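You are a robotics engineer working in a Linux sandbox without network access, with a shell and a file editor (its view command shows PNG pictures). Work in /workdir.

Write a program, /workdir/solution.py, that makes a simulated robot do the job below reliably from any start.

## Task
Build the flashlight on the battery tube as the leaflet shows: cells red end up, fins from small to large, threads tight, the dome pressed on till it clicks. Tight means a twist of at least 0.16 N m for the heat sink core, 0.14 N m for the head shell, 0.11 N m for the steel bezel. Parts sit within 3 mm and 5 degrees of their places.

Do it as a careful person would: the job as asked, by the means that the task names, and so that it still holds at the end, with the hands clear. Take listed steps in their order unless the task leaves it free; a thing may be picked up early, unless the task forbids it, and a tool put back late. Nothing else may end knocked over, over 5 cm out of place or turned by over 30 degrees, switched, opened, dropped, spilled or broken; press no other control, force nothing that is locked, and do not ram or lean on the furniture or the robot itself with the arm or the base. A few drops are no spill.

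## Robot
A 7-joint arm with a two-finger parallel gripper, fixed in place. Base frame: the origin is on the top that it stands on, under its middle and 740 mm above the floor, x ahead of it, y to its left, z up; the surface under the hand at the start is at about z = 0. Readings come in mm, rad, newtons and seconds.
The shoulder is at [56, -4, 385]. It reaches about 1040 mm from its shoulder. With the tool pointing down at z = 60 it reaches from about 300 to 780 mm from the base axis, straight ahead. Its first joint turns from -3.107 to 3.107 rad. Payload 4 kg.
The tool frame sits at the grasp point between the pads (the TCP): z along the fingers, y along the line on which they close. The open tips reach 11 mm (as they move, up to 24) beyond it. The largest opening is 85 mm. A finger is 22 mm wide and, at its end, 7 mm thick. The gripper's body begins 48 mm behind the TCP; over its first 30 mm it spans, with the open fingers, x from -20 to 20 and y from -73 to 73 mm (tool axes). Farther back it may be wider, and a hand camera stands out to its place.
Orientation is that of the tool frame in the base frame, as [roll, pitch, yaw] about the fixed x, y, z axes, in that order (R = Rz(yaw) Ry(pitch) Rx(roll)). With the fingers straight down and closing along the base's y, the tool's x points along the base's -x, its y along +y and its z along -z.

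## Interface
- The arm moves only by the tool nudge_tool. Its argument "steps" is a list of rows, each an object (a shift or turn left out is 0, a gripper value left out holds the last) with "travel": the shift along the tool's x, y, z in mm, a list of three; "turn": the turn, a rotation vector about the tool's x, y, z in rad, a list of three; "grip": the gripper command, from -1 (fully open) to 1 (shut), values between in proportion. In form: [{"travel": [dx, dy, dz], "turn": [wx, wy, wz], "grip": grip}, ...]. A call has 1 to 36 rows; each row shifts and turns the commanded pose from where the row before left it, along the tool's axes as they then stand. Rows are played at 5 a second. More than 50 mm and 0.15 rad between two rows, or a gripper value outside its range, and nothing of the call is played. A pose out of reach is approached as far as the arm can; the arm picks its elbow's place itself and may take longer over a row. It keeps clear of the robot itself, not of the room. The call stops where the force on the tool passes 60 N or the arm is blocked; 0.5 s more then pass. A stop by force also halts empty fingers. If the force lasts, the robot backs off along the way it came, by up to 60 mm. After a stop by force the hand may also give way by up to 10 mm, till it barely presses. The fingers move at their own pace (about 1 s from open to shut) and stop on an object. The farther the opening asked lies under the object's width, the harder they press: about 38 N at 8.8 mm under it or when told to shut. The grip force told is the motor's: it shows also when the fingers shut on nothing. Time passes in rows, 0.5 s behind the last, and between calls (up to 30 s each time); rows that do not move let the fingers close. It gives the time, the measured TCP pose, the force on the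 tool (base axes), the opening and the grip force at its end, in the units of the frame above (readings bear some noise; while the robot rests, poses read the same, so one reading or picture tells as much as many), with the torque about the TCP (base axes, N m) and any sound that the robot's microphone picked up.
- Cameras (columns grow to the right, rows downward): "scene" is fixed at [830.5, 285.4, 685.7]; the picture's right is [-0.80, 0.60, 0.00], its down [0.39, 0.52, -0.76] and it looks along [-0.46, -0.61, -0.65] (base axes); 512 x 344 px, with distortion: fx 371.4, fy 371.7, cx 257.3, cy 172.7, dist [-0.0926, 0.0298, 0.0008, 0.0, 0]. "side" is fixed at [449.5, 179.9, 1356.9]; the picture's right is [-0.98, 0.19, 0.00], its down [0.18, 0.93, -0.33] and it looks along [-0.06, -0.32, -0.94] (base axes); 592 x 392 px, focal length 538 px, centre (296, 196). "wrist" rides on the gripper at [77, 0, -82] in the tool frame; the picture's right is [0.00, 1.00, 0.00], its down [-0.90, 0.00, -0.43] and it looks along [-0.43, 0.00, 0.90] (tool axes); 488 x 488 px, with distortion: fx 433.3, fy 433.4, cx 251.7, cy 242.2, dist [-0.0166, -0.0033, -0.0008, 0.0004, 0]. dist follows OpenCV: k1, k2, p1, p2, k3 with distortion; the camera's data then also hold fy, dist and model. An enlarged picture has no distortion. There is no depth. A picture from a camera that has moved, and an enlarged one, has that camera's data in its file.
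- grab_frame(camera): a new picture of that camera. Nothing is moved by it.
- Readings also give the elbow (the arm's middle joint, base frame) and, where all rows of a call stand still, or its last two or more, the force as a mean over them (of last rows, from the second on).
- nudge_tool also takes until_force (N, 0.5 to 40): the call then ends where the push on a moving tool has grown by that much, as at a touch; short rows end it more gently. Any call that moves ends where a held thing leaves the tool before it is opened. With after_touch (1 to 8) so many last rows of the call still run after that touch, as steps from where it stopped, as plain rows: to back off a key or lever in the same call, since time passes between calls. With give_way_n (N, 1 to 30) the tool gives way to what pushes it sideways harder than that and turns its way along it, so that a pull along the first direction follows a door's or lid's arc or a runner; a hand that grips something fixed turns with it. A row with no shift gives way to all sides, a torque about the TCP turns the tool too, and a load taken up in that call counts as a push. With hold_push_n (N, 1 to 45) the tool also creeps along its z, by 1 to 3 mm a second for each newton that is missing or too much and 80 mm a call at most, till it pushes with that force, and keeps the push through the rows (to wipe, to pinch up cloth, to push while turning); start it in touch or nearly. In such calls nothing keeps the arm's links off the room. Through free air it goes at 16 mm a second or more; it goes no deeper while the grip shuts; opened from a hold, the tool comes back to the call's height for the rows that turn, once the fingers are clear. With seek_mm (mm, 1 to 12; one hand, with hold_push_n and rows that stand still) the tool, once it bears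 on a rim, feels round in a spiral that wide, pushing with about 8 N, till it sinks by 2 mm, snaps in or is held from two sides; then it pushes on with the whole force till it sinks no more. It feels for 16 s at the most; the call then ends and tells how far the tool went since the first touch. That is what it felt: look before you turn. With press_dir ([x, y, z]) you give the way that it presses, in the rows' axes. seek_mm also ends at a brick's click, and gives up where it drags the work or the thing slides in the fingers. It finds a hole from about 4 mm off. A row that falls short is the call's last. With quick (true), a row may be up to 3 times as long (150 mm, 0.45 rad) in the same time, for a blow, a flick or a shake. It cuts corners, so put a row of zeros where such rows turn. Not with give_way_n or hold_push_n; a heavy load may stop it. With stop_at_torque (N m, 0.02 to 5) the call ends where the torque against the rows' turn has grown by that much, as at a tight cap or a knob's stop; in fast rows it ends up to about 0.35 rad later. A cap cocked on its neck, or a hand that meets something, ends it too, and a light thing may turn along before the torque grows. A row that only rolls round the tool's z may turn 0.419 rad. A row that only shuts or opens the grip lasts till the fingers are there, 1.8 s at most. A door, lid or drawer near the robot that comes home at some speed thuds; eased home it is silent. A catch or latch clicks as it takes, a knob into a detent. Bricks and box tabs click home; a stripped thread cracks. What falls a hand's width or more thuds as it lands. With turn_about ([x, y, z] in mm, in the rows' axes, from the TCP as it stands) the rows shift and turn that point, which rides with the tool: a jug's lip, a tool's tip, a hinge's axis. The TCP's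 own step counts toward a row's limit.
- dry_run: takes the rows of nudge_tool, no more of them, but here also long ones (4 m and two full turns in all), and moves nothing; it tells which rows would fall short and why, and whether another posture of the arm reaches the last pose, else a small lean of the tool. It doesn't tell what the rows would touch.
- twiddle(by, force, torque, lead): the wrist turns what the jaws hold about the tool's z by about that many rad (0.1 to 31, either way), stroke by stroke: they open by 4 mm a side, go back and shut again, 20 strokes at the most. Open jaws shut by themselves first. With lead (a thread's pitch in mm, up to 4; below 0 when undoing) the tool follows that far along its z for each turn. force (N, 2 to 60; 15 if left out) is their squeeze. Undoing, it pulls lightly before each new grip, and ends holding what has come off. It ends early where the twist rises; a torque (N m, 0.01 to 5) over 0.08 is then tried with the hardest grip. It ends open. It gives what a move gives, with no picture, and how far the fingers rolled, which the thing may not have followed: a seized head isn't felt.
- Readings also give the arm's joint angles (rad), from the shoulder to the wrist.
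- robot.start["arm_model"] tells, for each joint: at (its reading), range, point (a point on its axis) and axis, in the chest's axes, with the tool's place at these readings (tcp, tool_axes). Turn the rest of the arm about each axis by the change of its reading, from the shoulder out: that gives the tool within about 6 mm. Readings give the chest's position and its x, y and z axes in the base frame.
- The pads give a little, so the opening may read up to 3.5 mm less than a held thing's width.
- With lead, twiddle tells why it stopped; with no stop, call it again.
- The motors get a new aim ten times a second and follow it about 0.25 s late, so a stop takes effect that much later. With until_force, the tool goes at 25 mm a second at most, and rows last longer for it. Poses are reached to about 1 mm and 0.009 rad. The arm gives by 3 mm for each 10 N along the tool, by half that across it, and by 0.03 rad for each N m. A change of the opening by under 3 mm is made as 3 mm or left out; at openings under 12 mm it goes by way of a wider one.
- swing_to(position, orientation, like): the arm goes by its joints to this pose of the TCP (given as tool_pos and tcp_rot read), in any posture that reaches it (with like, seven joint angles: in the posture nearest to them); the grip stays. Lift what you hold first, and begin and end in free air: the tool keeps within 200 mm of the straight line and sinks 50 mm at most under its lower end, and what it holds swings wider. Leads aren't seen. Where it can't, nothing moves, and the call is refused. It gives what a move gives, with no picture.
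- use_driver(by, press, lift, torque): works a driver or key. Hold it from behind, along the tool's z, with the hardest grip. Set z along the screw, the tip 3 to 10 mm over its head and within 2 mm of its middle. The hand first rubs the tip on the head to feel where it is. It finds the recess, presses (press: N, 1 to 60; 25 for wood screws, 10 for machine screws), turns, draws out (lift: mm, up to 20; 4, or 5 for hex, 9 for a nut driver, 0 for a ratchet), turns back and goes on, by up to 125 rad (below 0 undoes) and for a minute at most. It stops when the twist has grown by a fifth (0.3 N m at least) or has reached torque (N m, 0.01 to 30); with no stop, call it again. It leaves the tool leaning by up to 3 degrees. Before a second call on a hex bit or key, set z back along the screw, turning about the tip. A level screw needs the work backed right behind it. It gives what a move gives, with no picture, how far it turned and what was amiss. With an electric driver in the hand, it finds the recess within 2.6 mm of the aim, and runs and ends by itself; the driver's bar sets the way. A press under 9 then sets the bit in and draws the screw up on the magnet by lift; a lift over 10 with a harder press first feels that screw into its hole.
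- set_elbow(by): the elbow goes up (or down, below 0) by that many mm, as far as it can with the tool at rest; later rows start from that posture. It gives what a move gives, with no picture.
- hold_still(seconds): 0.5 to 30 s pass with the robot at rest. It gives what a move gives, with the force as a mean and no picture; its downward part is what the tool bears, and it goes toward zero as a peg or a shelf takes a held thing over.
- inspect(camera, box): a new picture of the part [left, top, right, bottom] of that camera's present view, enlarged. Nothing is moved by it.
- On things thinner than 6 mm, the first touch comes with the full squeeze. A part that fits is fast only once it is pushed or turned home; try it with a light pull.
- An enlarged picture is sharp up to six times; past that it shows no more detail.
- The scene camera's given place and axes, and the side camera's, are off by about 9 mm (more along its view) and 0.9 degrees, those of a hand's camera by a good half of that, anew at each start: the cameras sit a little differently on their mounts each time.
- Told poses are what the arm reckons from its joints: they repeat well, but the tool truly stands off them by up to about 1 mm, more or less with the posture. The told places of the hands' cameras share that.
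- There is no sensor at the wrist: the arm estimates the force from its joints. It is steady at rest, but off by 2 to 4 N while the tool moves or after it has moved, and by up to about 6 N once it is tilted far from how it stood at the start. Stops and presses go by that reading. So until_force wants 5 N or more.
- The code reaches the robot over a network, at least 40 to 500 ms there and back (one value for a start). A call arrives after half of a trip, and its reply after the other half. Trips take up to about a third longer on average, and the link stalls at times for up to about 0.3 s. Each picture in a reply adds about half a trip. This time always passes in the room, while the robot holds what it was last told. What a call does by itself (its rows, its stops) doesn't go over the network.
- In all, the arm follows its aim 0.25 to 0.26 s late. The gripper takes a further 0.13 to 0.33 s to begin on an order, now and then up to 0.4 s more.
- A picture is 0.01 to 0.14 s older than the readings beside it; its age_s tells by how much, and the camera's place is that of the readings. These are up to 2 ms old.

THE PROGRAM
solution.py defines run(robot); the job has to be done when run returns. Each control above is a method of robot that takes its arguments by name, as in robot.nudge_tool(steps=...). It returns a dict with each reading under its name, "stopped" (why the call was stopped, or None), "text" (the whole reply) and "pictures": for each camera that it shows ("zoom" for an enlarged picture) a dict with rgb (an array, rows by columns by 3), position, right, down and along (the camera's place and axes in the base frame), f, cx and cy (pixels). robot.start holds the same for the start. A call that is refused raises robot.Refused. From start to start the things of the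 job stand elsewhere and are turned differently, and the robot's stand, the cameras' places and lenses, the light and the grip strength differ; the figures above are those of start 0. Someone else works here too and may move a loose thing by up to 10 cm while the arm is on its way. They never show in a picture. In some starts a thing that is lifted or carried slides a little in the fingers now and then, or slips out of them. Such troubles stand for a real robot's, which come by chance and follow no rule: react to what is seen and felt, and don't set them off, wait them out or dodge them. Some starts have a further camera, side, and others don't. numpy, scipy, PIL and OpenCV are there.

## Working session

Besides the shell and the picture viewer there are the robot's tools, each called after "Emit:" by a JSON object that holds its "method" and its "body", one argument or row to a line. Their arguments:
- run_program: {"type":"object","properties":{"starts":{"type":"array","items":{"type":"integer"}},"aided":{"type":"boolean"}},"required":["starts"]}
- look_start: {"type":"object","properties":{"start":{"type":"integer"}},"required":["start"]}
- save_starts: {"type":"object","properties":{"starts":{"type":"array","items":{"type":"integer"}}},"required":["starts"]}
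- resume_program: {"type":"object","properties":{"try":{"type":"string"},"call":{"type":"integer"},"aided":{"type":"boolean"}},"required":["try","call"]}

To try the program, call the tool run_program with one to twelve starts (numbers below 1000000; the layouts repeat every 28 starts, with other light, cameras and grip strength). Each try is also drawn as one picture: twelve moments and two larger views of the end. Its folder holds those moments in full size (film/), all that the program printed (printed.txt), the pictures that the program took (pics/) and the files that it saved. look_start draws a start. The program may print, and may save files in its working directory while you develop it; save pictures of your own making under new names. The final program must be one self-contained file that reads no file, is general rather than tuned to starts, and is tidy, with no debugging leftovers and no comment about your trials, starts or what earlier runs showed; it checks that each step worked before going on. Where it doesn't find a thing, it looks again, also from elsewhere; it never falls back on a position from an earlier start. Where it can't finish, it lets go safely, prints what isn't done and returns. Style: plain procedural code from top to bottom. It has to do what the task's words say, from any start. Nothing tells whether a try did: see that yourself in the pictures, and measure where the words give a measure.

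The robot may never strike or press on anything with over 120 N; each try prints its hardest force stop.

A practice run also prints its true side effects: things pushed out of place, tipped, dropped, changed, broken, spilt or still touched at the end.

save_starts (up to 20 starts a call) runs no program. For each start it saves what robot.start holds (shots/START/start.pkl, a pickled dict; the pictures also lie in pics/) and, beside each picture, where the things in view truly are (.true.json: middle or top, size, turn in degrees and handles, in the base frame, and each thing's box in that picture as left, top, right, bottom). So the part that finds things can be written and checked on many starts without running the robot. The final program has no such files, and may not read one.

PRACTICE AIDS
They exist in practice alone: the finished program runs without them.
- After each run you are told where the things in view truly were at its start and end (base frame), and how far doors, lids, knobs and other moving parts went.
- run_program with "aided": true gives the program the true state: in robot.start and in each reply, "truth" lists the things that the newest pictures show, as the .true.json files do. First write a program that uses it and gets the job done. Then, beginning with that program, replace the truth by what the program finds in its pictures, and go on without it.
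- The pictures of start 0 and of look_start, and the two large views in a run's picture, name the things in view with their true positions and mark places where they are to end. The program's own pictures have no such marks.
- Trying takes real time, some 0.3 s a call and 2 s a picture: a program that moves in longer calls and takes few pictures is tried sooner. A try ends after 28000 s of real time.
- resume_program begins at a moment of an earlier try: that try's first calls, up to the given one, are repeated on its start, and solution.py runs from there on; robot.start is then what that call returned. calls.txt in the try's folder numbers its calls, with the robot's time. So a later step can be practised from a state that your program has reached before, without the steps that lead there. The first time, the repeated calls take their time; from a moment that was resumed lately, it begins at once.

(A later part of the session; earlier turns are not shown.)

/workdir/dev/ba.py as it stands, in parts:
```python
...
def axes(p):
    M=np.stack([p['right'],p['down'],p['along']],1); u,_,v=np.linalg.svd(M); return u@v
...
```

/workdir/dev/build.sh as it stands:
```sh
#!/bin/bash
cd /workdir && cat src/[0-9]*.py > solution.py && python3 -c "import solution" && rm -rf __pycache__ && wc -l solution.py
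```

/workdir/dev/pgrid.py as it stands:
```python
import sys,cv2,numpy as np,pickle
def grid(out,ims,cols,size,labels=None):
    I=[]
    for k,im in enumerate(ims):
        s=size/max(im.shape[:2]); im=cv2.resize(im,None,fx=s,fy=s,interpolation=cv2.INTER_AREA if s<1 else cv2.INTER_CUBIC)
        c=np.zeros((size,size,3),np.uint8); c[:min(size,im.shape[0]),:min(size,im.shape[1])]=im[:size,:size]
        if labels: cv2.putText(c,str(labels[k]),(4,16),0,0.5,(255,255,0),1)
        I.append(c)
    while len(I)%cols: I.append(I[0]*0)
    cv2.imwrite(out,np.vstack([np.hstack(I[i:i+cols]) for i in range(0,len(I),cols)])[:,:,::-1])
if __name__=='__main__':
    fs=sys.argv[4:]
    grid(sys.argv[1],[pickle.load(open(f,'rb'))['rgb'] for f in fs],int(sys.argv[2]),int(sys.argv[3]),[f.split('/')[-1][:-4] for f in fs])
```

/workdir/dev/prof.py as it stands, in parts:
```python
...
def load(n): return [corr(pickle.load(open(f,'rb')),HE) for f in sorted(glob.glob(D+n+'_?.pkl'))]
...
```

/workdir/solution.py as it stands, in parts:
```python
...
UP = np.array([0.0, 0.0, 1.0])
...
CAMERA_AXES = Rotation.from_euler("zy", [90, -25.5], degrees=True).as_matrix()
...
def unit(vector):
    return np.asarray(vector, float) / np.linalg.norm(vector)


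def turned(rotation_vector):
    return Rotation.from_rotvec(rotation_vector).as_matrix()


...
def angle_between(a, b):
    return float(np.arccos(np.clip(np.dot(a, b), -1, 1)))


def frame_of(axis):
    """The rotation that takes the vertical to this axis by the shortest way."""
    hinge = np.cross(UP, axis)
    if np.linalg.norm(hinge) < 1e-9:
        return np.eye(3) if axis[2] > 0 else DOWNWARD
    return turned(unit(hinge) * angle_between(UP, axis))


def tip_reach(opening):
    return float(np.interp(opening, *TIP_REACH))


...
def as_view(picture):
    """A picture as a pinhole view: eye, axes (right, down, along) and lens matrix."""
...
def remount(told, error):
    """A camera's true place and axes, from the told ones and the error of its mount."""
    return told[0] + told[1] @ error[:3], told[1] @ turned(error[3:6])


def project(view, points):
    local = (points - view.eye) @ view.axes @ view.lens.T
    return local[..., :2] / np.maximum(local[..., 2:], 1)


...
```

Emit:
{"method": "run_program", "body": {
  "starts": [8,14,17,19,20,23]
}}

```text
start 8: the program ran to its end; ended at 99 s after 41 calls; force stops 0; side effects: none; picture: runs/014_start8/film.png
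truly, at the start (base frame, mm): yellow cell middle [460.0, -253.0, 33.0], turned -79.0 degrees; yellow cell middle [384.0, -244.0, 14.0], turned 49.0 degrees; yellow cell middle [415.0, -346.0, 33.0], turned 164.0 degrees; driver board middle [668.0, 43.0, 7.0], turned 169.0 degrees; dimmer ring middle [490.0, -199.0, 11.0], turned 83.0 degrees; spacer ring middle [699.0, -151.0, 17.0], turned -180.0 degrees; small copper fin middle [615.0, -233.0, 18.0], turned -180.0 degrees; spacer ring middle [699.0, -233.0, 17.0], turned -180.0 degrees; medium copper fin middle [615.0, -315.0, 18.0], turned -180.0 degrees; spacer ring middle [699.0, -315.0, 17.0], turned -180.0 degrees; large copper fin middle [615.0, -151.0, 18.0], turned -180.0 degrees; led pill middle [101.0, -450.0, 7.0], turned -146.0 degrees; centring ring middle [269.0, -233.0, 17.0], turned -180.0 degrees; reflector middle [282.0, -334.0, 22.0], turned -144.0 degrees; glow gasket middle [185.0, -233.0, 15.0], turned -180.0 degrees; domed lens middle [185.0, -151.0, 19.0], turned -180.0 degrees
truly, at the end (base frame, mm): yellow cell middle [460.0, -253.0, 33.0], turned -79.0 degrees; yellow cell middle [384.0, -244.0, 14.0], turned 49.0 degrees; yellow cell middle [415.0, -346.0, 33.0], turned 164.0 degrees; driver board middle [668.0, 43.0, 7.0], turned 169.0 degrees; dimmer ring middle [490.0, -199.0, 11.0], turned 83.0 degrees; spacer ring middle [699.0, -151.0, 17.0], turned -180.0 degrees; small copper fin middle [615.0, -233.0, 18.0], turned -180.0 degrees; spacer ring middle [699.0, -233.0, 17.0], turned -180.0 degrees; medium copper fin middle [615.0, -315.0, 18.0], turned -180.0 degrees; spacer ring middle [699.0, -315.0, 17.0], turned -180.0 degrees; large copper fin middle [615.0, -151.0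, 18.0], turned -180.0 degrees; led pill middle [101.0, -450.0, 7.0], turned -146.0 degrees; centring ring middle [269.0, -233.0, 17.0], turned -180.0 degrees; reflector middle [282.0, -334.0, 22.0], turned -144.0 degrees; glow gasket middle [185.0, -233.0, 15.0], turned -180.0 degrees; domed lens middle [185.0, -151.0, 19.0], turned -180.0 degrees
calibrate [  -3.703    2.145   -4.577    0.009    0.002   -0.011  398.346 -173.694    0.001] 7 48 0.2531899623459424 5.193633534557989
10 [ 422.5 -232.5    0. ] 0.0

start 14: the program ran to its end; ended at 88 s after 40 calls; force stops 0; side effects: none; picture: runs/014_start14/film.png
truly, at the start (base frame, mm): yellow cell middle [433.0, -271.0, 33.0], turned 2.0 degrees; yellow cell middle [403.0, -330.0, 38.0], turned -143.0 degrees; yellow cell middle [348.0, -248.0, 33.0], turned 25.0 degrees; driver board middle [367.0, -89.0, 7.0], turned -137.0 degrees; dimmer ring middle [551.0, -258.0, 11.0], turned -172.0 degrees; spacer ring middle [706.0, -154.0, 17.0], turned -172.0 degrees; small copper fin middle [634.0, -246.0, 18.0], turned -172.0 degrees; spacer ring middle [717.0, -235.0, 17.0], turned -172.0 degrees; medium copper fin middle [645.0, -328.0, 18.0], turned -172.0 degrees; spacer ring middle [729.0, -316.0, 17.0], turned -172.0 degrees; large copper fin middle [622.0, -165.0, 18.0], turned -172.0 degrees; led pill middle [352.0, -11.0, 7.0], turned -2.0 degrees; reflector middle [-42.0, -231.0, 16.0], turned 125.0 degrees; glow gasket middle [185.0, -233.0, 15.0], turned -180.0 degrees; domed lens middle [185.0, -151.0, 19.0], turned -180.0 degrees; heat sink core middle [562.0, -339.0, 42.0], turned -172.0 degrees
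truly, at the end (base frame, mm): yellow cell middle [433.0, -271.0, 33.0], turned 2.0 degrees; yellow cell middle [403.0, -330.0, 38.0], turned -143.0 degrees; yellow cell middle [348.0, -248.0, 33.0], turned 25.0 degrees; driver board middle [367.0, -89.0, 7.0], turned -137.0 degrees; dimmer ring middle [551.0, -258.0, 11.0], turned -172.0 degrees; spacer ring middle [706.0, -154.0, 17.0], turned -172.0 degrees; small copper fin middle [634.0, -246.0, 18.0], turned -172.0 degrees; spacer ring middle [717.0, -235.0, 17.0], turned -172.0 degrees; medium copper fin middle [645.0, -328.0, 18.0], turned -172.0 degrees; spacer ring middle [729.0, -316.0, 17.0], turned -172.0 degrees; large copper fin middle [622.0, -165.0, 18.0], turned -172.0 degrees; led pill middle [352.0, -11.0, 7.0], turned -2.0 degrees; centring ring middle [269.0, -233.0, 17.0], turned -180.0 degrees; reflector middle [-42.0, -231.0, 16.0], turned 125.0 degrees; glow gasket middle [185.0, -233.0, 15.0], turned -180.0 degrees; domed lens middle [185.0, -151.0, 19.0], turned -180.0 degrees
calibrate [   0.617    2.009    4.339   -0.001   -0.      -0.001  399.26  -172.838    0.002] 7 50 0.1825019679285873 0.9410784063880442
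10 [ 383.325 -259.525    0.   ] -0.030424898364348484

start 17: the program ran to its end; ended at 76 s after 39 calls; force stops 0; side effects: none; picture: runs/014_start17/film.png
truly, at the start (base frame, mm): yellow cell middle [608.0, -99.0, 33.0], turned 164.0 degrees; yellow cell middle [725.0, -89.0, 33.0], turned -7.0 degrees; yellow cell middle [529.0, -290.0, 33.0], turned -72.0 degrees; driver board middle [325.0, 91.0, 7.0], turned -122.0 degrees; dimmer ring middle [494.0, -173.0, 9.0], turned 166.0 degrees; spacer ring middle [355.0, 0.0, 17.0], turned -45.0 degrees; small copper fin middle [472.0, -1.0, 18.0], turned -45.0 degrees; spacer ring middle [413.0, 58.0, 17.0], turned -45.0 degrees; medium copper fin middle [530.0, 57.0, 18.0], turned -45.0 degrees; spacer ring middle [471.0, 116.0, 17.0], turned -45.0 degrees; large copper fin middle [414.0, -59.0, 18.0], turned -45.0 degrees; led pill middle [868.0, -502.0, 7.0], turned -10.0 degrees; centring ring middle [740.0, -254.0, 17.0], turned -44.0 degrees; reflector middle [442.0, -302.0, 16.0], turned -76.0 degrees; glow gasket middle [800.0, -313.0, 15.0], turned -44.0 degrees; domed lens middle [742.0, -371.0, 19.0], turned -44.0 degrees
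truly, at the end (base frame, mm): yellow cell middle [608.0, -99.0, 33.0], turned 164.0 degrees; yellow cell middle [725.0, -89.0, 33.0], turned -7.0 degrees; yellow cell middle [529.0, -290.0, 33.0], turned -72.0 degrees; driver board middle [325.0, 91.0, 7.0], turned -122.0 degrees; dimmer ring middle [494.0, -173.0, 9.0], turned 166.0 degrees; spacer ring middle [355.0, 0.0, 17.0], turned -45.0 degrees; small copper fin middle [472.0, -1.0, 18.0], turned -45.0 degrees; spacer ring middle [413.0, 58.0, 17.0], turned -45.0 degrees; medium copper fin middle [530.0, 57.0, 18.0], turned -45.0 degrees; spacer ring middle [471.0, 116.0, 17.0], turned -45.0 degrees; large copper fin middle [414.0, -59.0, 18.0], turned -45.0 degrees; led pill middle [868.0, -502.0, 7.0], turned -10.0 degrees; centring ring middle [740.0, -254.0, 17.0], turned -44.0 degrees; reflector middle [442.0, -302.0, 16.0], turned -76.0 degrees; glow gasket middle [800.0, -313.0, 15.0], turned -44.0 degrees; domed lens middle [742.0, -371.0, 19.0], turned -44.0 degrees
calibrate [  -2.43     0.49    10.501   -0.006   -0.006    0.019  581.17  -195.505    2.344] 7 38 0.23215712146329537 1.1975501543374492
10 [ 640.262 -162.548    0.   ] 2.3795296241450403

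start 19: the program ran to its end; ended at 68 s after 43 calls; force stops 0; side effects: none; picture: runs/014_start19/film.png
truly, at the start (base frame, mm): yellow cell middle [384.0, 396.0, 38.0], turned -84.0 degrees; yellow cell middle [462.0, 334.0, 33.0], turned -172.0 degrees; yellow cell middle [469.0, 289.0, 33.0], turned 171.0 degrees; driver board middle [230.0, 431.0, 11.0], turned 65.0 degrees; dimmer ring middle [342.0, 757.0, 5.0], turned -150.0 degrees; spacer ring middle [251.0, 649.0, 17.0], turned -90.0 degrees; small copper fin middle [333.0, 565.0, 18.0], turned -90.0 degrees; spacer ring middle [333.0, 649.0, 17.0], turned -90.0 degrees; medium copper fin middle [415.0, 565.0, 18.0], turned -90.0 degrees; spacer ring middle [415.0, 649.0, 17.0], turned -90.0 degrees; large copper fin middle [251.0, 565.0, 18.0], turned -90.0 degrees; led pill middle [323.0, 283.0, 7.0], turned 96.0 degrees; centring ring middle [333.0, 219.0, 17.0], turned -90.0 degrees; reflector middle [223.0, -54.0, 16.0], turned -152.0 degrees; glow gasket middle [333.0, 135.0, 15.0], turned -90.0 degrees; domed lens middle [251.0, 135.0, 19.0], turned -90.0 degrees
truly, at the end (base frame, mm): yellow cell middle [384.0, 396.0, 38.0], turned -84.0 degrees; yellow cell middle [462.0, 334.0, 33.0], turned -172.0 degrees; yellow cell middle [469.0, 289.0, 33.0], turned 171.0 degrees; driver board middle [230.0, 431.0, 11.0], turned 65.0 degrees; dimmer ring middle [342.0, 757.0, 5.0], turned -150.0 degrees; spacer ring middle [251.0, 649.0, 17.0], turned -90.0 degrees; small copper fin middle [333.0, 565.0, 18.0], turned -90.0 degrees; spacer ring middle [333.0, 649.0, 17.0], turned -90.0 degrees; medium copper fin middle [415.0, 565.0, 18.0], turned -90.0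 degrees; spacer ring middle [415.0, 649.0, 17.0], turned -90.0 degrees; large copper fin middle [251.0, 565.0, 18.0], turned -90.0 degrees; led pill middle [323.0, 283.0, 7.0], turned 96.0 degrees; centring ring middle [333.0, 219.0, 17.0], turned -90.0 degrees; reflector middle [223.0, -54.0, 16.0], turned -152.0 degrees; glow gasket middle [333.0, 135.0, 15.0], turned -90.0 degrees; domed lens middle [251.0, 135.0, 19.0], turned -90.0 degrees
calibrate [ -2.613   1.598   8.734  -0.002   0.001  -0.014 271.763 350.057   1.584] 7 44 0.35897925414165854 1.2957383005364704
10 [338.75 311.25   0.  ] 1.5762607532793844

start 20: the program ran to its end; ended at 91 s after 37 calls; force stops 0; side effects: none; picture: runs/014_start20/film.png
truly, at the start (base frame, mm): yellow cell middle [356.0, -363.0, 33.0], turned 98.0 degrees; yellow cell middle [281.0, -346.0, 33.0], turned 8.0 degrees; yellow cell middle [231.0, -331.0, 9.0], turned 8.0 degrees; driver board middle [357.0, -63.0, 7.0], turned 28.0 degrees; dimmer ring middle [290.0, -166.0, 5.0], turned 14.0 degrees; spacer ring middle [599.0, -251.0, 17.0], turned 180.0 degrees; small copper fin middle [515.0, -333.0, 18.0], turned -180.0 degrees; spacer ring middle [599.0, -333.0, 17.0], turned 180.0 degrees; medium copper fin middle [515.0, -415.0, 18.0], turned -180.0 degrees; spacer ring middle [599.0, -415.0, 17.0], turned 180.0 degrees; large copper fin middle [515.0, -251.0, 18.0], turned -180.0 degrees; led pill middle [0.0, -452.0, 13.0], turned -151.0 degrees; centring ring middle [169.0, -333.0, 17.0], turned -180.0 degrees; reflector middle [77.0, -156.0, 16.0], turned 23.0 degrees; glow gasket middle [85.0, -333.0, 15.0], turned -180.0 degrees; domed lens middle [85.0, -251.0, 19.0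], turned -180.0 degrees
truly, at the end (base frame, mm): yellow cell middle [356.0, -363.0, 33.0], turned 98.0 degrees; yellow cell middle [281.0, -346.0, 33.0], turned 8.0 degrees; yellow cell middle [231.0, -331.0, 9.0], turned 8.0 degrees; driver board middle [357.0, -63.0, 7.0], turned 28.0 degrees; dimmer ring middle [290.0, -166.0, 5.0], turned 14.0 degrees; spacer ring middle [599.0, -251.0, 17.0], turned 180.0 degrees; small copper fin middle [515.0, -333.0, 18.0], turned -180.0 degrees; spacer ring middle [599.0, -333.0, 17.0], turned 180.0 degrees; medium copper fin middle [515.0, -415.0, 18.0], turned -180.0 degrees; spacer ring middle [599.0, -415.0, 17.0], turned 180.0 degrees; large copper fin middle [515.0, -251.0, 18.0], turned -180.0 degrees; led pill middle [0.0, -452.0, 13.0], turned -151.0 degrees; centring ring middle [169.0, -333.0, 17.0], turned -180.0 degrees; reflector middle [77.0, -156.0, 16.0], turned 23.0 degrees; glow gasket middle [85.0, -333.0, 15.0], turned -180.0 degrees; domed lens middle [85.0, -251.0, 19.0], turned -180.0 degrees
calibrate [   2.519    0.004   -5.125    0.005   -0.001   -0.007  298.423 -274.821   -0.   ] 7 50 0.22603453960719833 1.063665467034241
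10 [ 247.5 -337.5    0. ] 0.011110653897607473

start 23: the program ran to its end; ended at 87 s after 43 calls; force stops 0; side effects: none; picture: runs/014_start23/film.png
truly, at the start (base frame, mm): yellow cell middle [776.0, 401.0, 33.0], turned -70.0 degrees; yellow cell middle [511.0, 57.0, 38.0], turned -90.0 degrees; yellow cell middle [225.0, 205.0, 33.0], turned -50.0 degrees; driver board middle [619.0, 466.0, 7.0], turned 55.0 degrees; dimmer ring middle [438.0, 373.0, 5.0], turned -4.0 degrees; spacer ring middle [636.0, 352.0, 17.0], turned -135.0 degrees; small copper fin middle [635.0, 235.0, 18.0], turned -135.0 degrees; spacer ring middle [694.0, 294.0, 17.0], turned -135.0 degrees; medium copper fin middle [693.0, 177.0, 18.0], turned -135.0 degrees; spacer ring middle [752.0, 236.0, 17.0], turned -135.0 degrees; large copper fin middle [577.0, 293.0, 18.0], turned -135.0 degrees; led pill middle [432.0, -216.0, 7.0], turned 100.0 degrees; reflector middle [421.0, -81.0, 22.0], turned 108.0 degrees; glow gasket middle [331.0, -69.0, 15.0], turned -135.0 degrees; domed lens middle [273.0, -11.0, 19.0], turned -135.0 degrees; heat sink core middle [594.0, 175.0, 29.0], turned -45.0 degrees
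truly, at the end (base frame, mm): yellow cell middle [776.0, 401.0, 33.0], turned -70.0 degrees; yellow cell middle [511.0, 57.0, 38.0], turned -90.0 degrees; yellow cell middle [225.0, 205.0, 33.0], turned -50.0 degrees; driver board middle [619.0, 466.0, 7.0], turned 55.0 degrees; dimmer ring middle [438.0, 373.0, 5.0], turned -4.0 degrees; spacer ring middle [636.0, 352.0, 17.0], turned -135.0 degrees; small copper fin middle [635.0, 235.0, 18.0], turned -135.0 degrees; spacer ring middle [694.0, 294.0, 17.0], turned -135.0 degrees; medium copper fin middle [693.0, 177.0, 18.0], turned -135.0 degrees; spacer ring middle [752.0, 236.0, 17.0], turned -135.0 degrees; large copper fin middle [577.0, 293.0, 18.0], turned -135.0 degrees; led pill middle [432.0, -216.0, 7.0], turned 100.0 degrees; reflector middle [421.0, -81.0, 22.0], turned 108.0 degrees; glow gasket middle [331.0, -69.0, 15.0], turned -135.0 degrees; domed lens middle [273.0, -11.0, 19.0], turned -135.0 degrees; heat sink core middle [594.0, 175.0, 29.0], turned -45.0 degrees
calibrate [  0.634   1.811  -3.313  -0.002   0.002   0.003 440.327 124.496   0.787] 7 48 0.16142676479450557 0.9456908872346332
10 [486.25 106.25   0.  ] 0.7937314299257493
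```

```bash
cd /workdir/src && cat > 12_parts.py <<'E'

# Colours as log(red / green), log(blue / green) and log(brightness / the bench's): low and high limits.
PAINTS = {
    "wood": ((0.10, -0.52, -1.1), (0.30, -0.20, 0.6)),
    "mat": ((-0.75, 0.02, -1.6), (-0.22, 0.30, 0.4)),
    "yellow": ((0.05, -2.5, -1.3), (0.60, -0.66, 0.9)),
    "red": ((0.62, -0.45, -1.5), (2.0, 0.2, 0.6)),
    "copper": ((0.33, -0.9, -1.3), (1.1, -0.24, 0.9)),
    "green": ((-1.8, -1.5, -1.6), (-0.15, -0.3, 0.6)),
    "blue": ((-1.4, 0.4, -1.8), (-0.25, 1.4, 0.4)),
    "white": ((-0.12, -0.19, -0.6), (0.12, 0.08, 1.0)),
    "grey": ((-0.22, -0.19, -1.0), (0.12, 0.10, 0.3)),
    "metal": ((-0.25, -0.24, -1.0), (0.22, 0.20, 1.2)),
    "black": ((-0.5, -0.3, -4.0), (0.25, 0.45, -0.85)),
}

# Outlines as (radius, height, paint of the face that follows), from the underside outward, up and back.
# A paint that ends in "~" marks a corner that shows no edge.
OUTLINES = {
    "cell": [(0, 0, ""), (9.2, 0, "yellow"), (9.2, 53, "red"), (9.2, 59, "yellow"), (9.2, 64.8, "yellow"),
             (7.6, 65, "red"), (3.5, 65, ""), (0, 65, "")],
    "board": [(0, 0, ""), (20.6, 0, "~"), (20.6, 2.2, "~"), (20.3, 2.2, "yellow"), (18, 2.2, "green"), (9.6, 2.2, "~"),
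              (9.6, 12.6, "black"), (3, 12.6, "~"), (3, 13.8, "yellow"), (0, 13.8, "")],
    "core": [(0, 9, ""), (24.2, 9, "black"), (24.2, 0, "black"), (27, 0, "black"), (27, 12, "black"), (16.8, 12, "metal"),
             (16.8, 63, ""), (15.5, 63, "metal~"), (15.5, 71, ""), (13.4, 71, ""), (13.4, 63, ""), (0, 63, "")],
    "dimmer": [(17.5, 0, "blue"), (25.9, 0, "blue"), (25.9, 9, "blue"), (24.9, 10, "blue"), (18.5, 10, "blue"), (17.5, 9, "blue")],
    "spacer": [(17.5, 0, "black"), (22, 0, "black"), (22, 5, "black"), (17.5, 5, "black")],
    "small fin": [(17.5, 0, "copper~"), (23.6, 0, ""), (23.6, 8, "copper"), (18.4, 8, ""), (17.5, 7.1, "")],
    "medium fin": [(17.5, 0, "copper~"), (26.4, 0, ""), (26.4, 8, "copper"), (18.4, 8, ""), (17.5, 7.1, "")],
    "large fin": [(17.5, 0, "copper~"), (29.2, 0, ""), (29.2, 8, "copper"), (18.4, 8, ""), (17.5, 7.1, "")],
    "pill": [(0, 0, "yellow"), (12.8, 0, "yellow"), (12.8, 9, ""), (11.6, 10.2, "~"), (11.6, 11, "white"), (2.4, 11, "~"),
             (1.8, 13.5, "yellow~"), (0, 14.5, "")],
    "centring ring": [(3.9, 0, "white"), (7.9, 0, "grey"), (7.9, 5, "white"), (4.8, 5, ""), (3.9, 4.1, "")],
    "shell": [(16.5, 0, "black"), (23, 0, "black"), (23, 8, "black~"), (28.7, 21, "black~"), (28.7, 29, "black"), (26.5, 29.5, "metal"),
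              (26.5, 37, ""), (26, 38, ""), (24.6, 38, "black"), (24.6, 24, "black~"), (16.5, 9, "black")],
    "reflector": [(8.8, 0, ""), (11.5, 0, ""), (24, 20, ""), (24, 32.2, ""), (22.6, 32.2, ""), (8.8, 3, "")],
    "gasket": [(21.4, 3, "green~"), (24.4, 3, "green~"), (24.4, 0, "green~"), (26.2, 0, "green"), (26.2, 8, "green"), (24.4, 8, "green"),
               (24.4, 4.5, "green"), (21.4, 4.5, "")],
    "lens": [(0, 0, ""), (23.6, 0, ""), (23.6, 6, ""), (13, 9.6, "~"), (0, 11, "")],
    "bezel": [(26.8, 0, "metal"), (29.7, 0, ""), (29.7, 28, ""), (27.5, 30, "metal"), (22.3, 30, ""), (21.3, 29.2, ""), (21.3, 24.5, ""),
              (26.8, 24.5, "~")],
    "dome": [(0, 0, "white"), (21.5, 0, "grey"), (21.5, 6, "~"), (24, 6, "grey"), (24, 25, "white~"), (22.5, 28.5, "white~"),
             (18, 31, "white~"), (0, 32.5, "")],
    "tube": [(0, 10, ""), (25.3, 10, "black~"), (25.3, 76.5, ""), (23.9, 76.5, "metal"), (23.9, 84.5, ""), (23.2, 85.3, ""), (21.6, 85.3, ""),
             (21.6, 16, "~"), (0, 16, "")],
}
E
cat > 40_fit.py <<'E'


# ---------------------------------------------------------------- measuring a part in pictures

def make_shape(outline):
    """Sample points of a solid of revolution: on its edges, on its painted faces, and its section."""
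    corners = np.array([corner[:2] for corner in outline], float)
    shape = SimpleNamespace(radius=corners[:, 0].max(), height=corners[:, 1].max(), corners=corners, flanks=[], paints=[])
    shape.section = np.zeros((int(shape.height * 5) + 8, int(shape.radius * 5) + 5), np.uint8)
    cv2.fillPoly(shape.section, [(corners * 5 + [0, 3]).round().astype(np.int32)], 1)
    shape.section = cv2.erode(shape.section, np.ones((3, 3)))
    edges, faces = [], []
    for (r, h, paint), start, end in zip(outline, corners, np.roll(corners, -1, 0)):
        if r > 0 and not paint.endswith("~"):
            edges.append(ring(r, h, int(16 + 2 * r)))
        length = np.linalg.norm(end - start)
        normal = np.array([end[1] - start[1], start[0] - end[0]]) / length
        rungs = start + np.outer((np.arange(int(length / 2) + 1) + 0.5) / (int(length / 2) + 1), end - start)
        if normal[0] > 0.3 and length > 1.9:
            shape.flanks += [(*rung, *normal) for rung in rungs]
        if paint.strip("~"):
            for rung in rungs[len(rungs) // 4 % 2::2]:
                faces.append(ring(*rung, int(6 + rung[0] * min(length, 4) / 4)))
                shape.paints += [paint.strip("~")] * len(faces[-1])
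    shape.edges, shape.faces = np.vstack(edges), np.vstack(faces or [np.zeros((0, 3))])
    shape.flanks, shape.paints = np.array(shape.flanks), np.array(shape.paints, str)
    return shape


def ring(r, h, count):
    angles = np.arange(count) * 2 * np.pi / count + h
    return np.stack([r * np.cos(angles), r * np.sin(angles), np.full(count, float(h))], 1)


SHAPES = {name: make_shape(outline) for name, outline in OUTLINES.items()}


def hull_points(shape, pose):
    local = np.vstack([ring(r, h, 12) for r, h in shape.corners])
    return pose[0] + local @ frame_of(pose[1]).T


def hidden_by(shape, pose, points, eye):
    """Which points this solid hides from the eye."""
    frame = frame_of(pose[1])
    local, eye = ((points - pose[0]) @ frame).astype(np.float32), (eye - pose[0]) @ frame
    rays = (eye - local) / np.linalg.norm(eye - local, axis=1, keepdims=True)
    near = np.maximum(np.linalg.norm(local - [0, 0, shape.height / 2], axis=1) - np.hypot(shape.radius, shape.height / 2), 0)
    steps = near[:, None] + np.arange(0.7, np.hypot(2 * shape.radius, shape.height), 0.8)
    x, y, z = (local[:, i, None] + steps * rays[:, i, None] for i in range(3))
    return cv2.remap(shape.section, (np.hypot(x, y) * 5).astype(np.float32), (z * 5 + 3).astype(np.float32), cv2.INTER_NEAREST).any(1)


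def finger_mask(view):
    if "fingers" not in view.maps:
        mask = view.maps["fingers"] = np.zeros(view.rgb.shape[:2], np.uint8)
        half, tip = view.opening / 2, tip_reach(view.opening)
        for side in (1, -1):
            corners = np.array([(x * a, side * (half + y), tip + z) for a in (1, -1) for x, y, z in
                                ((13, -1.5, 2), (13, 9, 2), (13, 16, -9), (16, -1.5, -45), (20, 36, -55))])
            pixels = project(view, view.tool[0] + corners @ view.tool[1].T)
            cv2.fillConvexPoly(mask, cv2.convexHull(pixels.round().astype(np.int32)), 1)
    return view.maps["fingers"]


def in_sight(view, points, solids):
    """Which points lie in the picture, hidden neither by the fingers nor by the solids."""
    pixels = project(view, points)
    seen = ((pixels > 3) & (pixels < view.rgb.shape[0] - 4)).all(1)
    column, row = np.clip(pixels, 0, view.rgb.shape[0] - 1).astype(int).T
    seen &= (finger_mask(view)[row, column] == 0) | (np.abs((points - view.tool[0]) @ view.tool[1][:, 1]) < view.opening / 2 - 1)
    for shape, pose in solids:
        if seen.any():
            seen[seen] = ~hidden_by(shape, pose, points[seen], view.eye)
    return seen


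def contour(view, shape, pose, solids):
    """The visible edge and silhouette points of a part, with their tangents."""
    frame = frame_of(pose[1])
    eye = (view.eye - pose[0]) @ frame
    r, h, normal_r, normal_h = shape.flanks.T
    cosine = (normal_r * r - normal_h * (eye[2] - h)) / (normal_r * np.hypot(*eye[:2]) + 1e-9)
    points, tangents = [shape.edges], [np.cross(UP, shape.edges) / np.hypot(*shape.edges.T[:2])[:, None]]
    for side in (1, -1):
        angle = np.arctan2(eye[1], eye[0]) + side * np.arccos(np.clip(cosine, -1, 1))
        points.append(np.stack([r * np.cos(angle), r * np.sin(angle), h], 1)[np.abs(cosine) < 1])
        tangents.append(np.stack([-normal_h * np.cos(angle), -normal_h * np.sin(angle), normal_r], 1)[np.abs(cosine) < 1])
    points, tangents = pose[0] + np.vstack(points) @ frame.T, np.vstack(tangents) @ frame.T
    seen = in_sight(view, points, [(shape, pose), *solids])
    return points[seen], tangents[seen]


def colours(view):
    """Per pixel the three colour values that PAINTS speaks of."""
    if "colours" not in view.maps:
        red, green, blue = np.moveaxis(np.log(cv2.GaussianBlur(view.rgb.astype(np.float32), (0, 0), 0.7) + 6), -1, 0)
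        view.maps["colours"] = np.dstack([red - green - view.balance[0], blue - green - view.balance[1], (red + green + blue) / 3])
        values = view.maps["colours"]
        chroma = values[::4, ::4].reshape(-1, 3)
        bench = [chroma[((chroma > PAINTS[name][0]) & (chroma < PAINTS[name][1]))[:, :2].all(1), 2] + darker
                 for name, darker in (("wood", 0), ("mat", 0.36))]
        bench = np.concatenate(bench)
        values[..., 2] -= np.percentile(bench, 65) if len(bench) > 700 else np.log(165)
    return view.maps["colours"]


def paint_map(view, paint, blur=0):
    """How well each pixel matches a paint, from 0 to 1."""
    if (paint, blur) not in view.maps:
        if blur:
            view.maps[paint, blur] = cv2.GaussianBlur(paint_map(view, paint), (0, 0), blur)
        else:
            low, high = np.float32(PAINTS[paint])
            inside = np.minimum(colours(view) - low, high - colours(view)) / np.float32([0.06, 0.06, 0.2])
            view.maps[paint, blur] = np.clip(inside.min(-1) + 0.5, 0, 1)
    return view.maps[paint, blur]


def edge_field(rgb):
    """Thin edges as vectors at twice the angle of their normal, at most 1 long."""
    smooth = cv2.GaussianBlur(np.sqrt(rgb.astype(np.float32) + 4), (0, 0), 1.0)
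    gx, gy = cv2.Sobel(smooth, -1, 1, 0), cv2.Sobel(smooth, -1, 0, 1)
    field = np.dstack([(gx * gx - gy * gy).sum(-1), 2 * (gx * gy).sum(-1)])
    power = np.hypot(field[..., 0], field[..., 1]) + 1e-9
    angle = np.arctan2(field[..., 1], field[..., 0]) / 2
    y, x = np.indices(power.shape, np.float32)
    ridge = np.ones(power.shape, bool)
    for side in (1, -1):
        ridge &= power >= cv2.remap(power, x + side * np.cos(angle), y + side * np.sin(angle), cv2.INTER_LINEAR)
    strength = np.sqrt(power)
    noise = max(np.percentile(strength, 35), 0.12)
    return field * (ridge * np.clip((strength / noise - 2) / 4, 0, 1) / power)[..., None].astype(np.float32)


def edge_map(view, blur):
    if ("edge", blur) not in view.maps:
        view.maps["edge", blur] = (cv2.GaussianBlur(edge_map(view, 0), (0, 0), blur) * np.float32(2.4 * blur)
                                   if blur else edge_field(view.rgb))
    return view.maps["edge", blur]


def pixels_per_mm(view, point):
    return view.lens[0, 0] / max((point - view.eye) @ view.axes[:, 2], 1)


def pixel_motion(view, points, pivot, moves):
    """The pixels of points and how each of the six moves (a shift and a turn about the pivot) displaces them."""
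    pixels = project(view, points)
    shifted = points[None] + 0.01 * (moves[:, None, :3] + np.cross(moves[:, None, 3:], points - pivot))
    return pixels.astype(np.float32), ((project(view, shifted) - pixels) * 100).astype(np.float32)


def probes_for(view, shape, pose, solids, pivot, moves, blur_mm):
    """The edge and paint probes of one view, and what its edges tell about the six moves."""
    scale = pixels_per_mm(view, pivot)
    blur = 0.8 * 2 ** (max(0, round(2 * np.log2(blur_mm * scale / 0.8))) / 2)
    points, tangents = contour(view, shape, pose, solids)
    if len(points) < 12:
        return [], np.zeros((6, 6))
    pixels, motion = pixel_motion(view, points, pivot, moves)
    along = project(view, points + 0.01 * tangents) - project(view, points)
    normal = np.arctan2(along[:, 1], along[:, 0]) + np.pi / 2
    probes = [(edge_map(view, blur), pixels, motion, np.float32([np.cos(2 * normal), np.sin(2 * normal)]).T)]
    across = (motion * np.stack([np.cos(normal), np.sin(normal)], 1)).sum(-1) / blur
    faces = pose[0] + shape.faces @ frame_of(pose[1]).T
    seen = in_sight(view, faces, [(shape, pose), *solids])
    for paint in sorted(set(shape.paints[seen])):
        probes.append((paint_map(view, paint, blur if blur_mm > 0.5 else 0),
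                       *pixel_motion(view, faces[seen & (shape.paints == paint)], pivot, moves), None))
    return probes, across @ across.T / len(points)


def rate(probes, trials):
    """For each trial move the mean match of the edges and of the paint."""
    sums, counts = np.zeros((2, len(trials))), np.zeros((2, 1))
    for image, pixels, motion, normals in probes:
        spots = pixels + (trials.astype(np.float32) @ motion.reshape(6, -1)).reshape(len(trials), -1, 2)
        values = cv2.remap(image, spots, None, cv2.INTER_LINEAR)
        if normals is not None:
            x, y = values[..., 0], values[..., 1]
            values = np.tanh(1.5 * np.maximum(2 * (x * normals[:, 0] + y * normals[:, 1]) - np.sqrt(x * x + y * y), 0))
        sums[int(normals is None)] += values.sum(1)
        counts[int(normals is None)] += len(pixels)
    return np.where(counts > 0, sums / np.maximum(counts, 1), sums[0] / max(counts[0, 0], 1))


def fit_pose(shape, pose, views, spread, frame=np.eye(3), solids=(), finest=0.2):
    """Fit a part to the pictures from a pose that is good to about spread (three shifts and turns in frame).

    Gives the pose and how well its edges and its paint match, each from 0 to 1.
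    """
    random = np.random.default_rng(0)
    spread, drift = np.array(spread, float), np.zeros(6)
    blur_mm = max(0.6 * max(np.median(spread[:3]), np.median(spread[3:]) * shape.radius / 2), 2 * finest)
    first = True
    while True:
        pivot = pose[0] + pose[1] * shape.height * 0.7
        moves = np.kron(np.eye(2), frame.T) * spread[:, None]
        moves[:, 3:] -= np.outer(moves[:, 3:] @ pose[1], pose[1])
        looks = [probes_for(view, shape, pose, solids, pivot, moves, blur_mm) for view in views]
        probes = [probe for found, _ in looks for probe in found]
        if not probes:
            return SimpleNamespace(pose=pose, edges=0.0, paint=0.0)
        whiten = np.linalg.cholesky(np.linalg.inv(sum(known for _, known in looks) / len(looks) * 2 + np.eye(6)))
        best = np.zeros(6)
        for count, size in ((120, 2.0), (40, 1.0), (30, 0.6), (30, 0.3)) if first else ((30, 1.0), (30, 0.6), (30, 0.35), (30, 0.2)):
            noise = random.standard_normal((count, 6)) @ whiten.T * size
            trials = best + np.vstack([noise, -noise])
            edges, paint = rate(probes, trials)
            merit = edges + 0.5 * paint - 0.004 * ((drift + trials) ** 2).sum(1)
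            best = trials[np.argsort(-merit)[:3 if count > 50 else 10]].mean(0)
        drift, first = drift + best, False
        step = best @ moves
        pose = (pivot + step[:3] + turned(step[3:]) @ (pose[0] - pivot), turned(step[3:]) @ pose[1])
        if blur_mm <= finest:
            edges, paint = rate(probes, best[None])[:, 0]
            return SimpleNamespace(pose=pose, edges=edges, paint=paint)
        blur_mm = max(blur_mm / 1.7, finest)
E
cat > /workdir/dev/d.py <<'E'
import sys,glob,pickle,time,json; sys.path.insert(0,'/workdir/dev'); sys.path.insert(0,'/workdir')
from solution import *
import solution as S
from pgrid import grid
HE=np.array([2.81,1.33,-11.7,*np.radians([-0.055,-0.019,-0.073])])
def old(n,d='runs/011_start12/',he=HE):
    out=[]
    for f in sorted(glob.glob('/workdir/'+d+n+'_?.pkl')):
        v=as_view(pickle.load(open(f,'rb'))); rot=v.told[1]@CAMERA_AXES.T; v.tool=(v.told[0]-rot@[77,0,-82.],rot); v.opening=85
        v.eye,v.axes=remount(v.told,he); v.balance=np.zeros(2); out.append(v)
    return out
def overlay(v,shape,pose,solids=(),size=400,span=None,col=(255,0,255)):
    c=project(v,pose[0]+pose[1]*shape.height/2); half=(span or 2.5*np.hypot(shape.radius,shape.height/2))/2*pixels_per_mm(v,pose[0])
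    k=size/(2*half); M=np.array([[k,0,size/2-k*c[0]],[0,k,size/2-k*c[1]]])
    im=cv2.warpAffine(v.rgb,M,(size,size),flags=cv2.INTER_CUBIC)
    p,_=contour(v,shape,pose,solids)
    for u in project(v,p)@M[:,:2].T+M[:,2]: cv2.circle(im,(int(u[0]*16),int(u[1]*16)),14,col,-1,cv2.LINE_AA,4)
    return im
def tilt(a): return np.degrees(angle_between(a,UP))
def ld(f): return pickle.load(open(f,'rb'))
E
../dev/build.sh; cd /workdir; cat > /tmp/a.py <<'E'
from d import *
C=ld('dev/centres.pkl'); ims=[]
L=dict(tube=('tube',0),refl=('reflector',0),pill=('pill',0),finL=('large fin',14),spacer=('spacer',14),board=('board',0),dimmer=('dimmer',0),cell=('cell',0),bezel=('bezel',6),lens=('lens',14),gasket=('gasket',11),cring=('centring ring',14),shell=('shell',6),dome=('dome',6))
for n,(name,z) in L.items():
    V=old(n); t=time.time(); p=(np.append(C[n],z),UP)
    f=fit_pose(SHAPES[name],(p[0]+[2,-2,1],unit([0.05,0.05,1])),V,[3,3,3,.15,.15,.15])
    print(name,f.pose[0]-p[0],round(tilt(f.pose[1]),2),round(f.edges,2),round(f.paint,2),round(time.time()-t,2))
    for v in V[1:]:
        g=fit_pose(SHAPES[name],(p[0]+[2,-2,1],unit([0.05,0.05,1])),[v],[3,3,3,.15,.15,.15]); print('      ',g.pose[0]-p[0],round(tilt(g.pose[1]),2),round(g.edges,2),round(g.paint,2))
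    ims+=[overlay(V[k],SHAPES[name],f.pose) for k in (0,2)]
grid('dev/a.png',ims[:15],5,400); grid('dev/b.png',ims[15:],5,400)
E
PYTHONPATH=dev python3 /tmp/a.py
```

```text
743 solution.pyTraceback (most recent call last):
  File "/tmp/a.py", line 1, in <module>
    from d import *
  File "/workdir/dev/d.py", line 2, in <module>
    from solution import *
  File "/workdir/solution.py", line 10, in <module>
    import cv2
ModuleNotFoundError: No module named 'cv2'
```

```bash
cd /workdir; echo $PYTHONPATH; cat > dev/py <<'E'
#!/bin/bash
cd /workdir; PYTHONDONTWRITEBYTECODE=1 PYTHONPATH=$PYTHONPATH:/workdir/dev exec python3 "$@"
E
chmod +x dev/py; dev/py /tmp/a.py
```

```text
tube [ 0.411  0.166 -0.241] 0.16 0.52 0.65 0.53
       [ 3.075 -0.641 -2.864] 0.17 0.64 0.79
       [-1.011  3.107 -2.553] 0.92 0.55 0.67
       [-0.381  0.198  0.556] 0.33 0.66 0.52
reflector [-0.29   0.014  0.278] 0.92 0.63 0.63 0.2
       [ 0.182  0.185 -0.114] 0.58 0.69 0.69
       [ 0.436  1.204 -1.188] 0.62 0.66 0.66
       [-0.621  0.068 -2.573] 0.61 0.72 0.72
pill [-0.079  0.055  0.407] 0.25 0.75 0.9 0.86
       [-0.313  0.273  0.703] 0.34 0.84 0.9
       [-0.208  0.13   0.951] 1.52 0.84 0.91
       [-0.01   0.046  2.793] 0.4 0.8 0.97
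large fin [ 0.272  0.406 -0.038] 0.27 0.55 0.95 0.41
       [ 1.643  0.705 -1.59 ] 0.36 0.7 1.0
       [-0.389  0.975 -1.827] 0.7 0.76 1.0
       [-0.326 -0.181 -2.646] 0.52 0.77 0.81
spacer [-0.085  0.039  0.173] 0.21 0.62 0.79 0.47
       [ 1.19   0.77  -0.883] 1.76 0.64 0.82
       [-0.555  0.596 -1.249] 1.58 0.68 0.89
       [-0.31  -0.395  0.279] 5.06 0.83 0.7
board [0.087 0.003 0.58 ] 0.16 0.82 0.55 0.93
       [-0.236  0.54  -0.19 ] 0.36 0.87 0.6
       [-0.65   0.379 -0.661] 0.75 0.86 0.57
       [-0.003 -0.106  0.515] 1.05 0.88 0.49
dimmer [ 0.046 -0.038  0.607] 0.43 0.68 0.62 0.41
       [ 0.688  0.648 -0.561] 0.2 0.74 0.61
       [-0.837  0.487 -0.413] 0.24 0.75 0.53
       [ 0.143 -0.146 -0.388] 0.32 0.81 0.63
cell [0.052 0.279 0.322] 0.25 0.64 0.44 0.6
       [ 2.374 -0.051 -2.54 ] 0.15 0.77 0.7
       [-0.071  1.088 -0.696] 0.43 0.81 0.55
       [-1.686 -0.351 -1.071] 1.43 0.78 0.57
bezel [0.012 0.031 0.619] 0.15 0.7 1.0 0.43
       [ 0.88  -0.186 -0.231] 0.23 0.77 1.0
       [-0.098  0.695 -0.176] 0.5 0.77 1.0
       [-0.271 -0.183 -0.136] 0.34 0.79 1.0
lens [0.034 0.109 0.413] 0.88 0.52 0.52 0.21
       [ 0.622  0.019 -3.757] 7.45 0.51 0.51
       [ 0.775  0.915 -1.539] 0.68 0.73 0.73
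       [-0.161 -0.834 -0.61 ] 4.5 0.77 0.77
gasket [0.001 0.062 0.496] 0.18 0.66 0.97 0.3
       [ 0.973  0.122 -0.644] 0.69 0.71 1.0
       [-0.269 -0.282  0.342] 3.74 0.82 1.0
centring ring [-0.181 -0.18   0.672] 3.48 0.62 0.96 0.89
       [ 1.024  0.146 -0.732] 4.52 0.71 1.0
       [-0.2    0.375  0.193] 4.36 0.73 1.0
       [-0.113 -0.154  1.915] 2.87 0.86 1.0
shell [ 0.203 -0.186  0.177] 0.39 0.55 0.89 0.5
       [-0.706  0.424  0.367] 2.67 0.56 0.92
       [-0.369 -0.822  0.072] 1.26 0.61 0.89
dome [-0.276 -0.121 -1.065] 2.6 0.66 0.92 0.35
       [-0.311 -0.246 -2.478] 4.96 0.68 0.96
       [ 2. -2.  1.] 4.04 0.0 0.0
```

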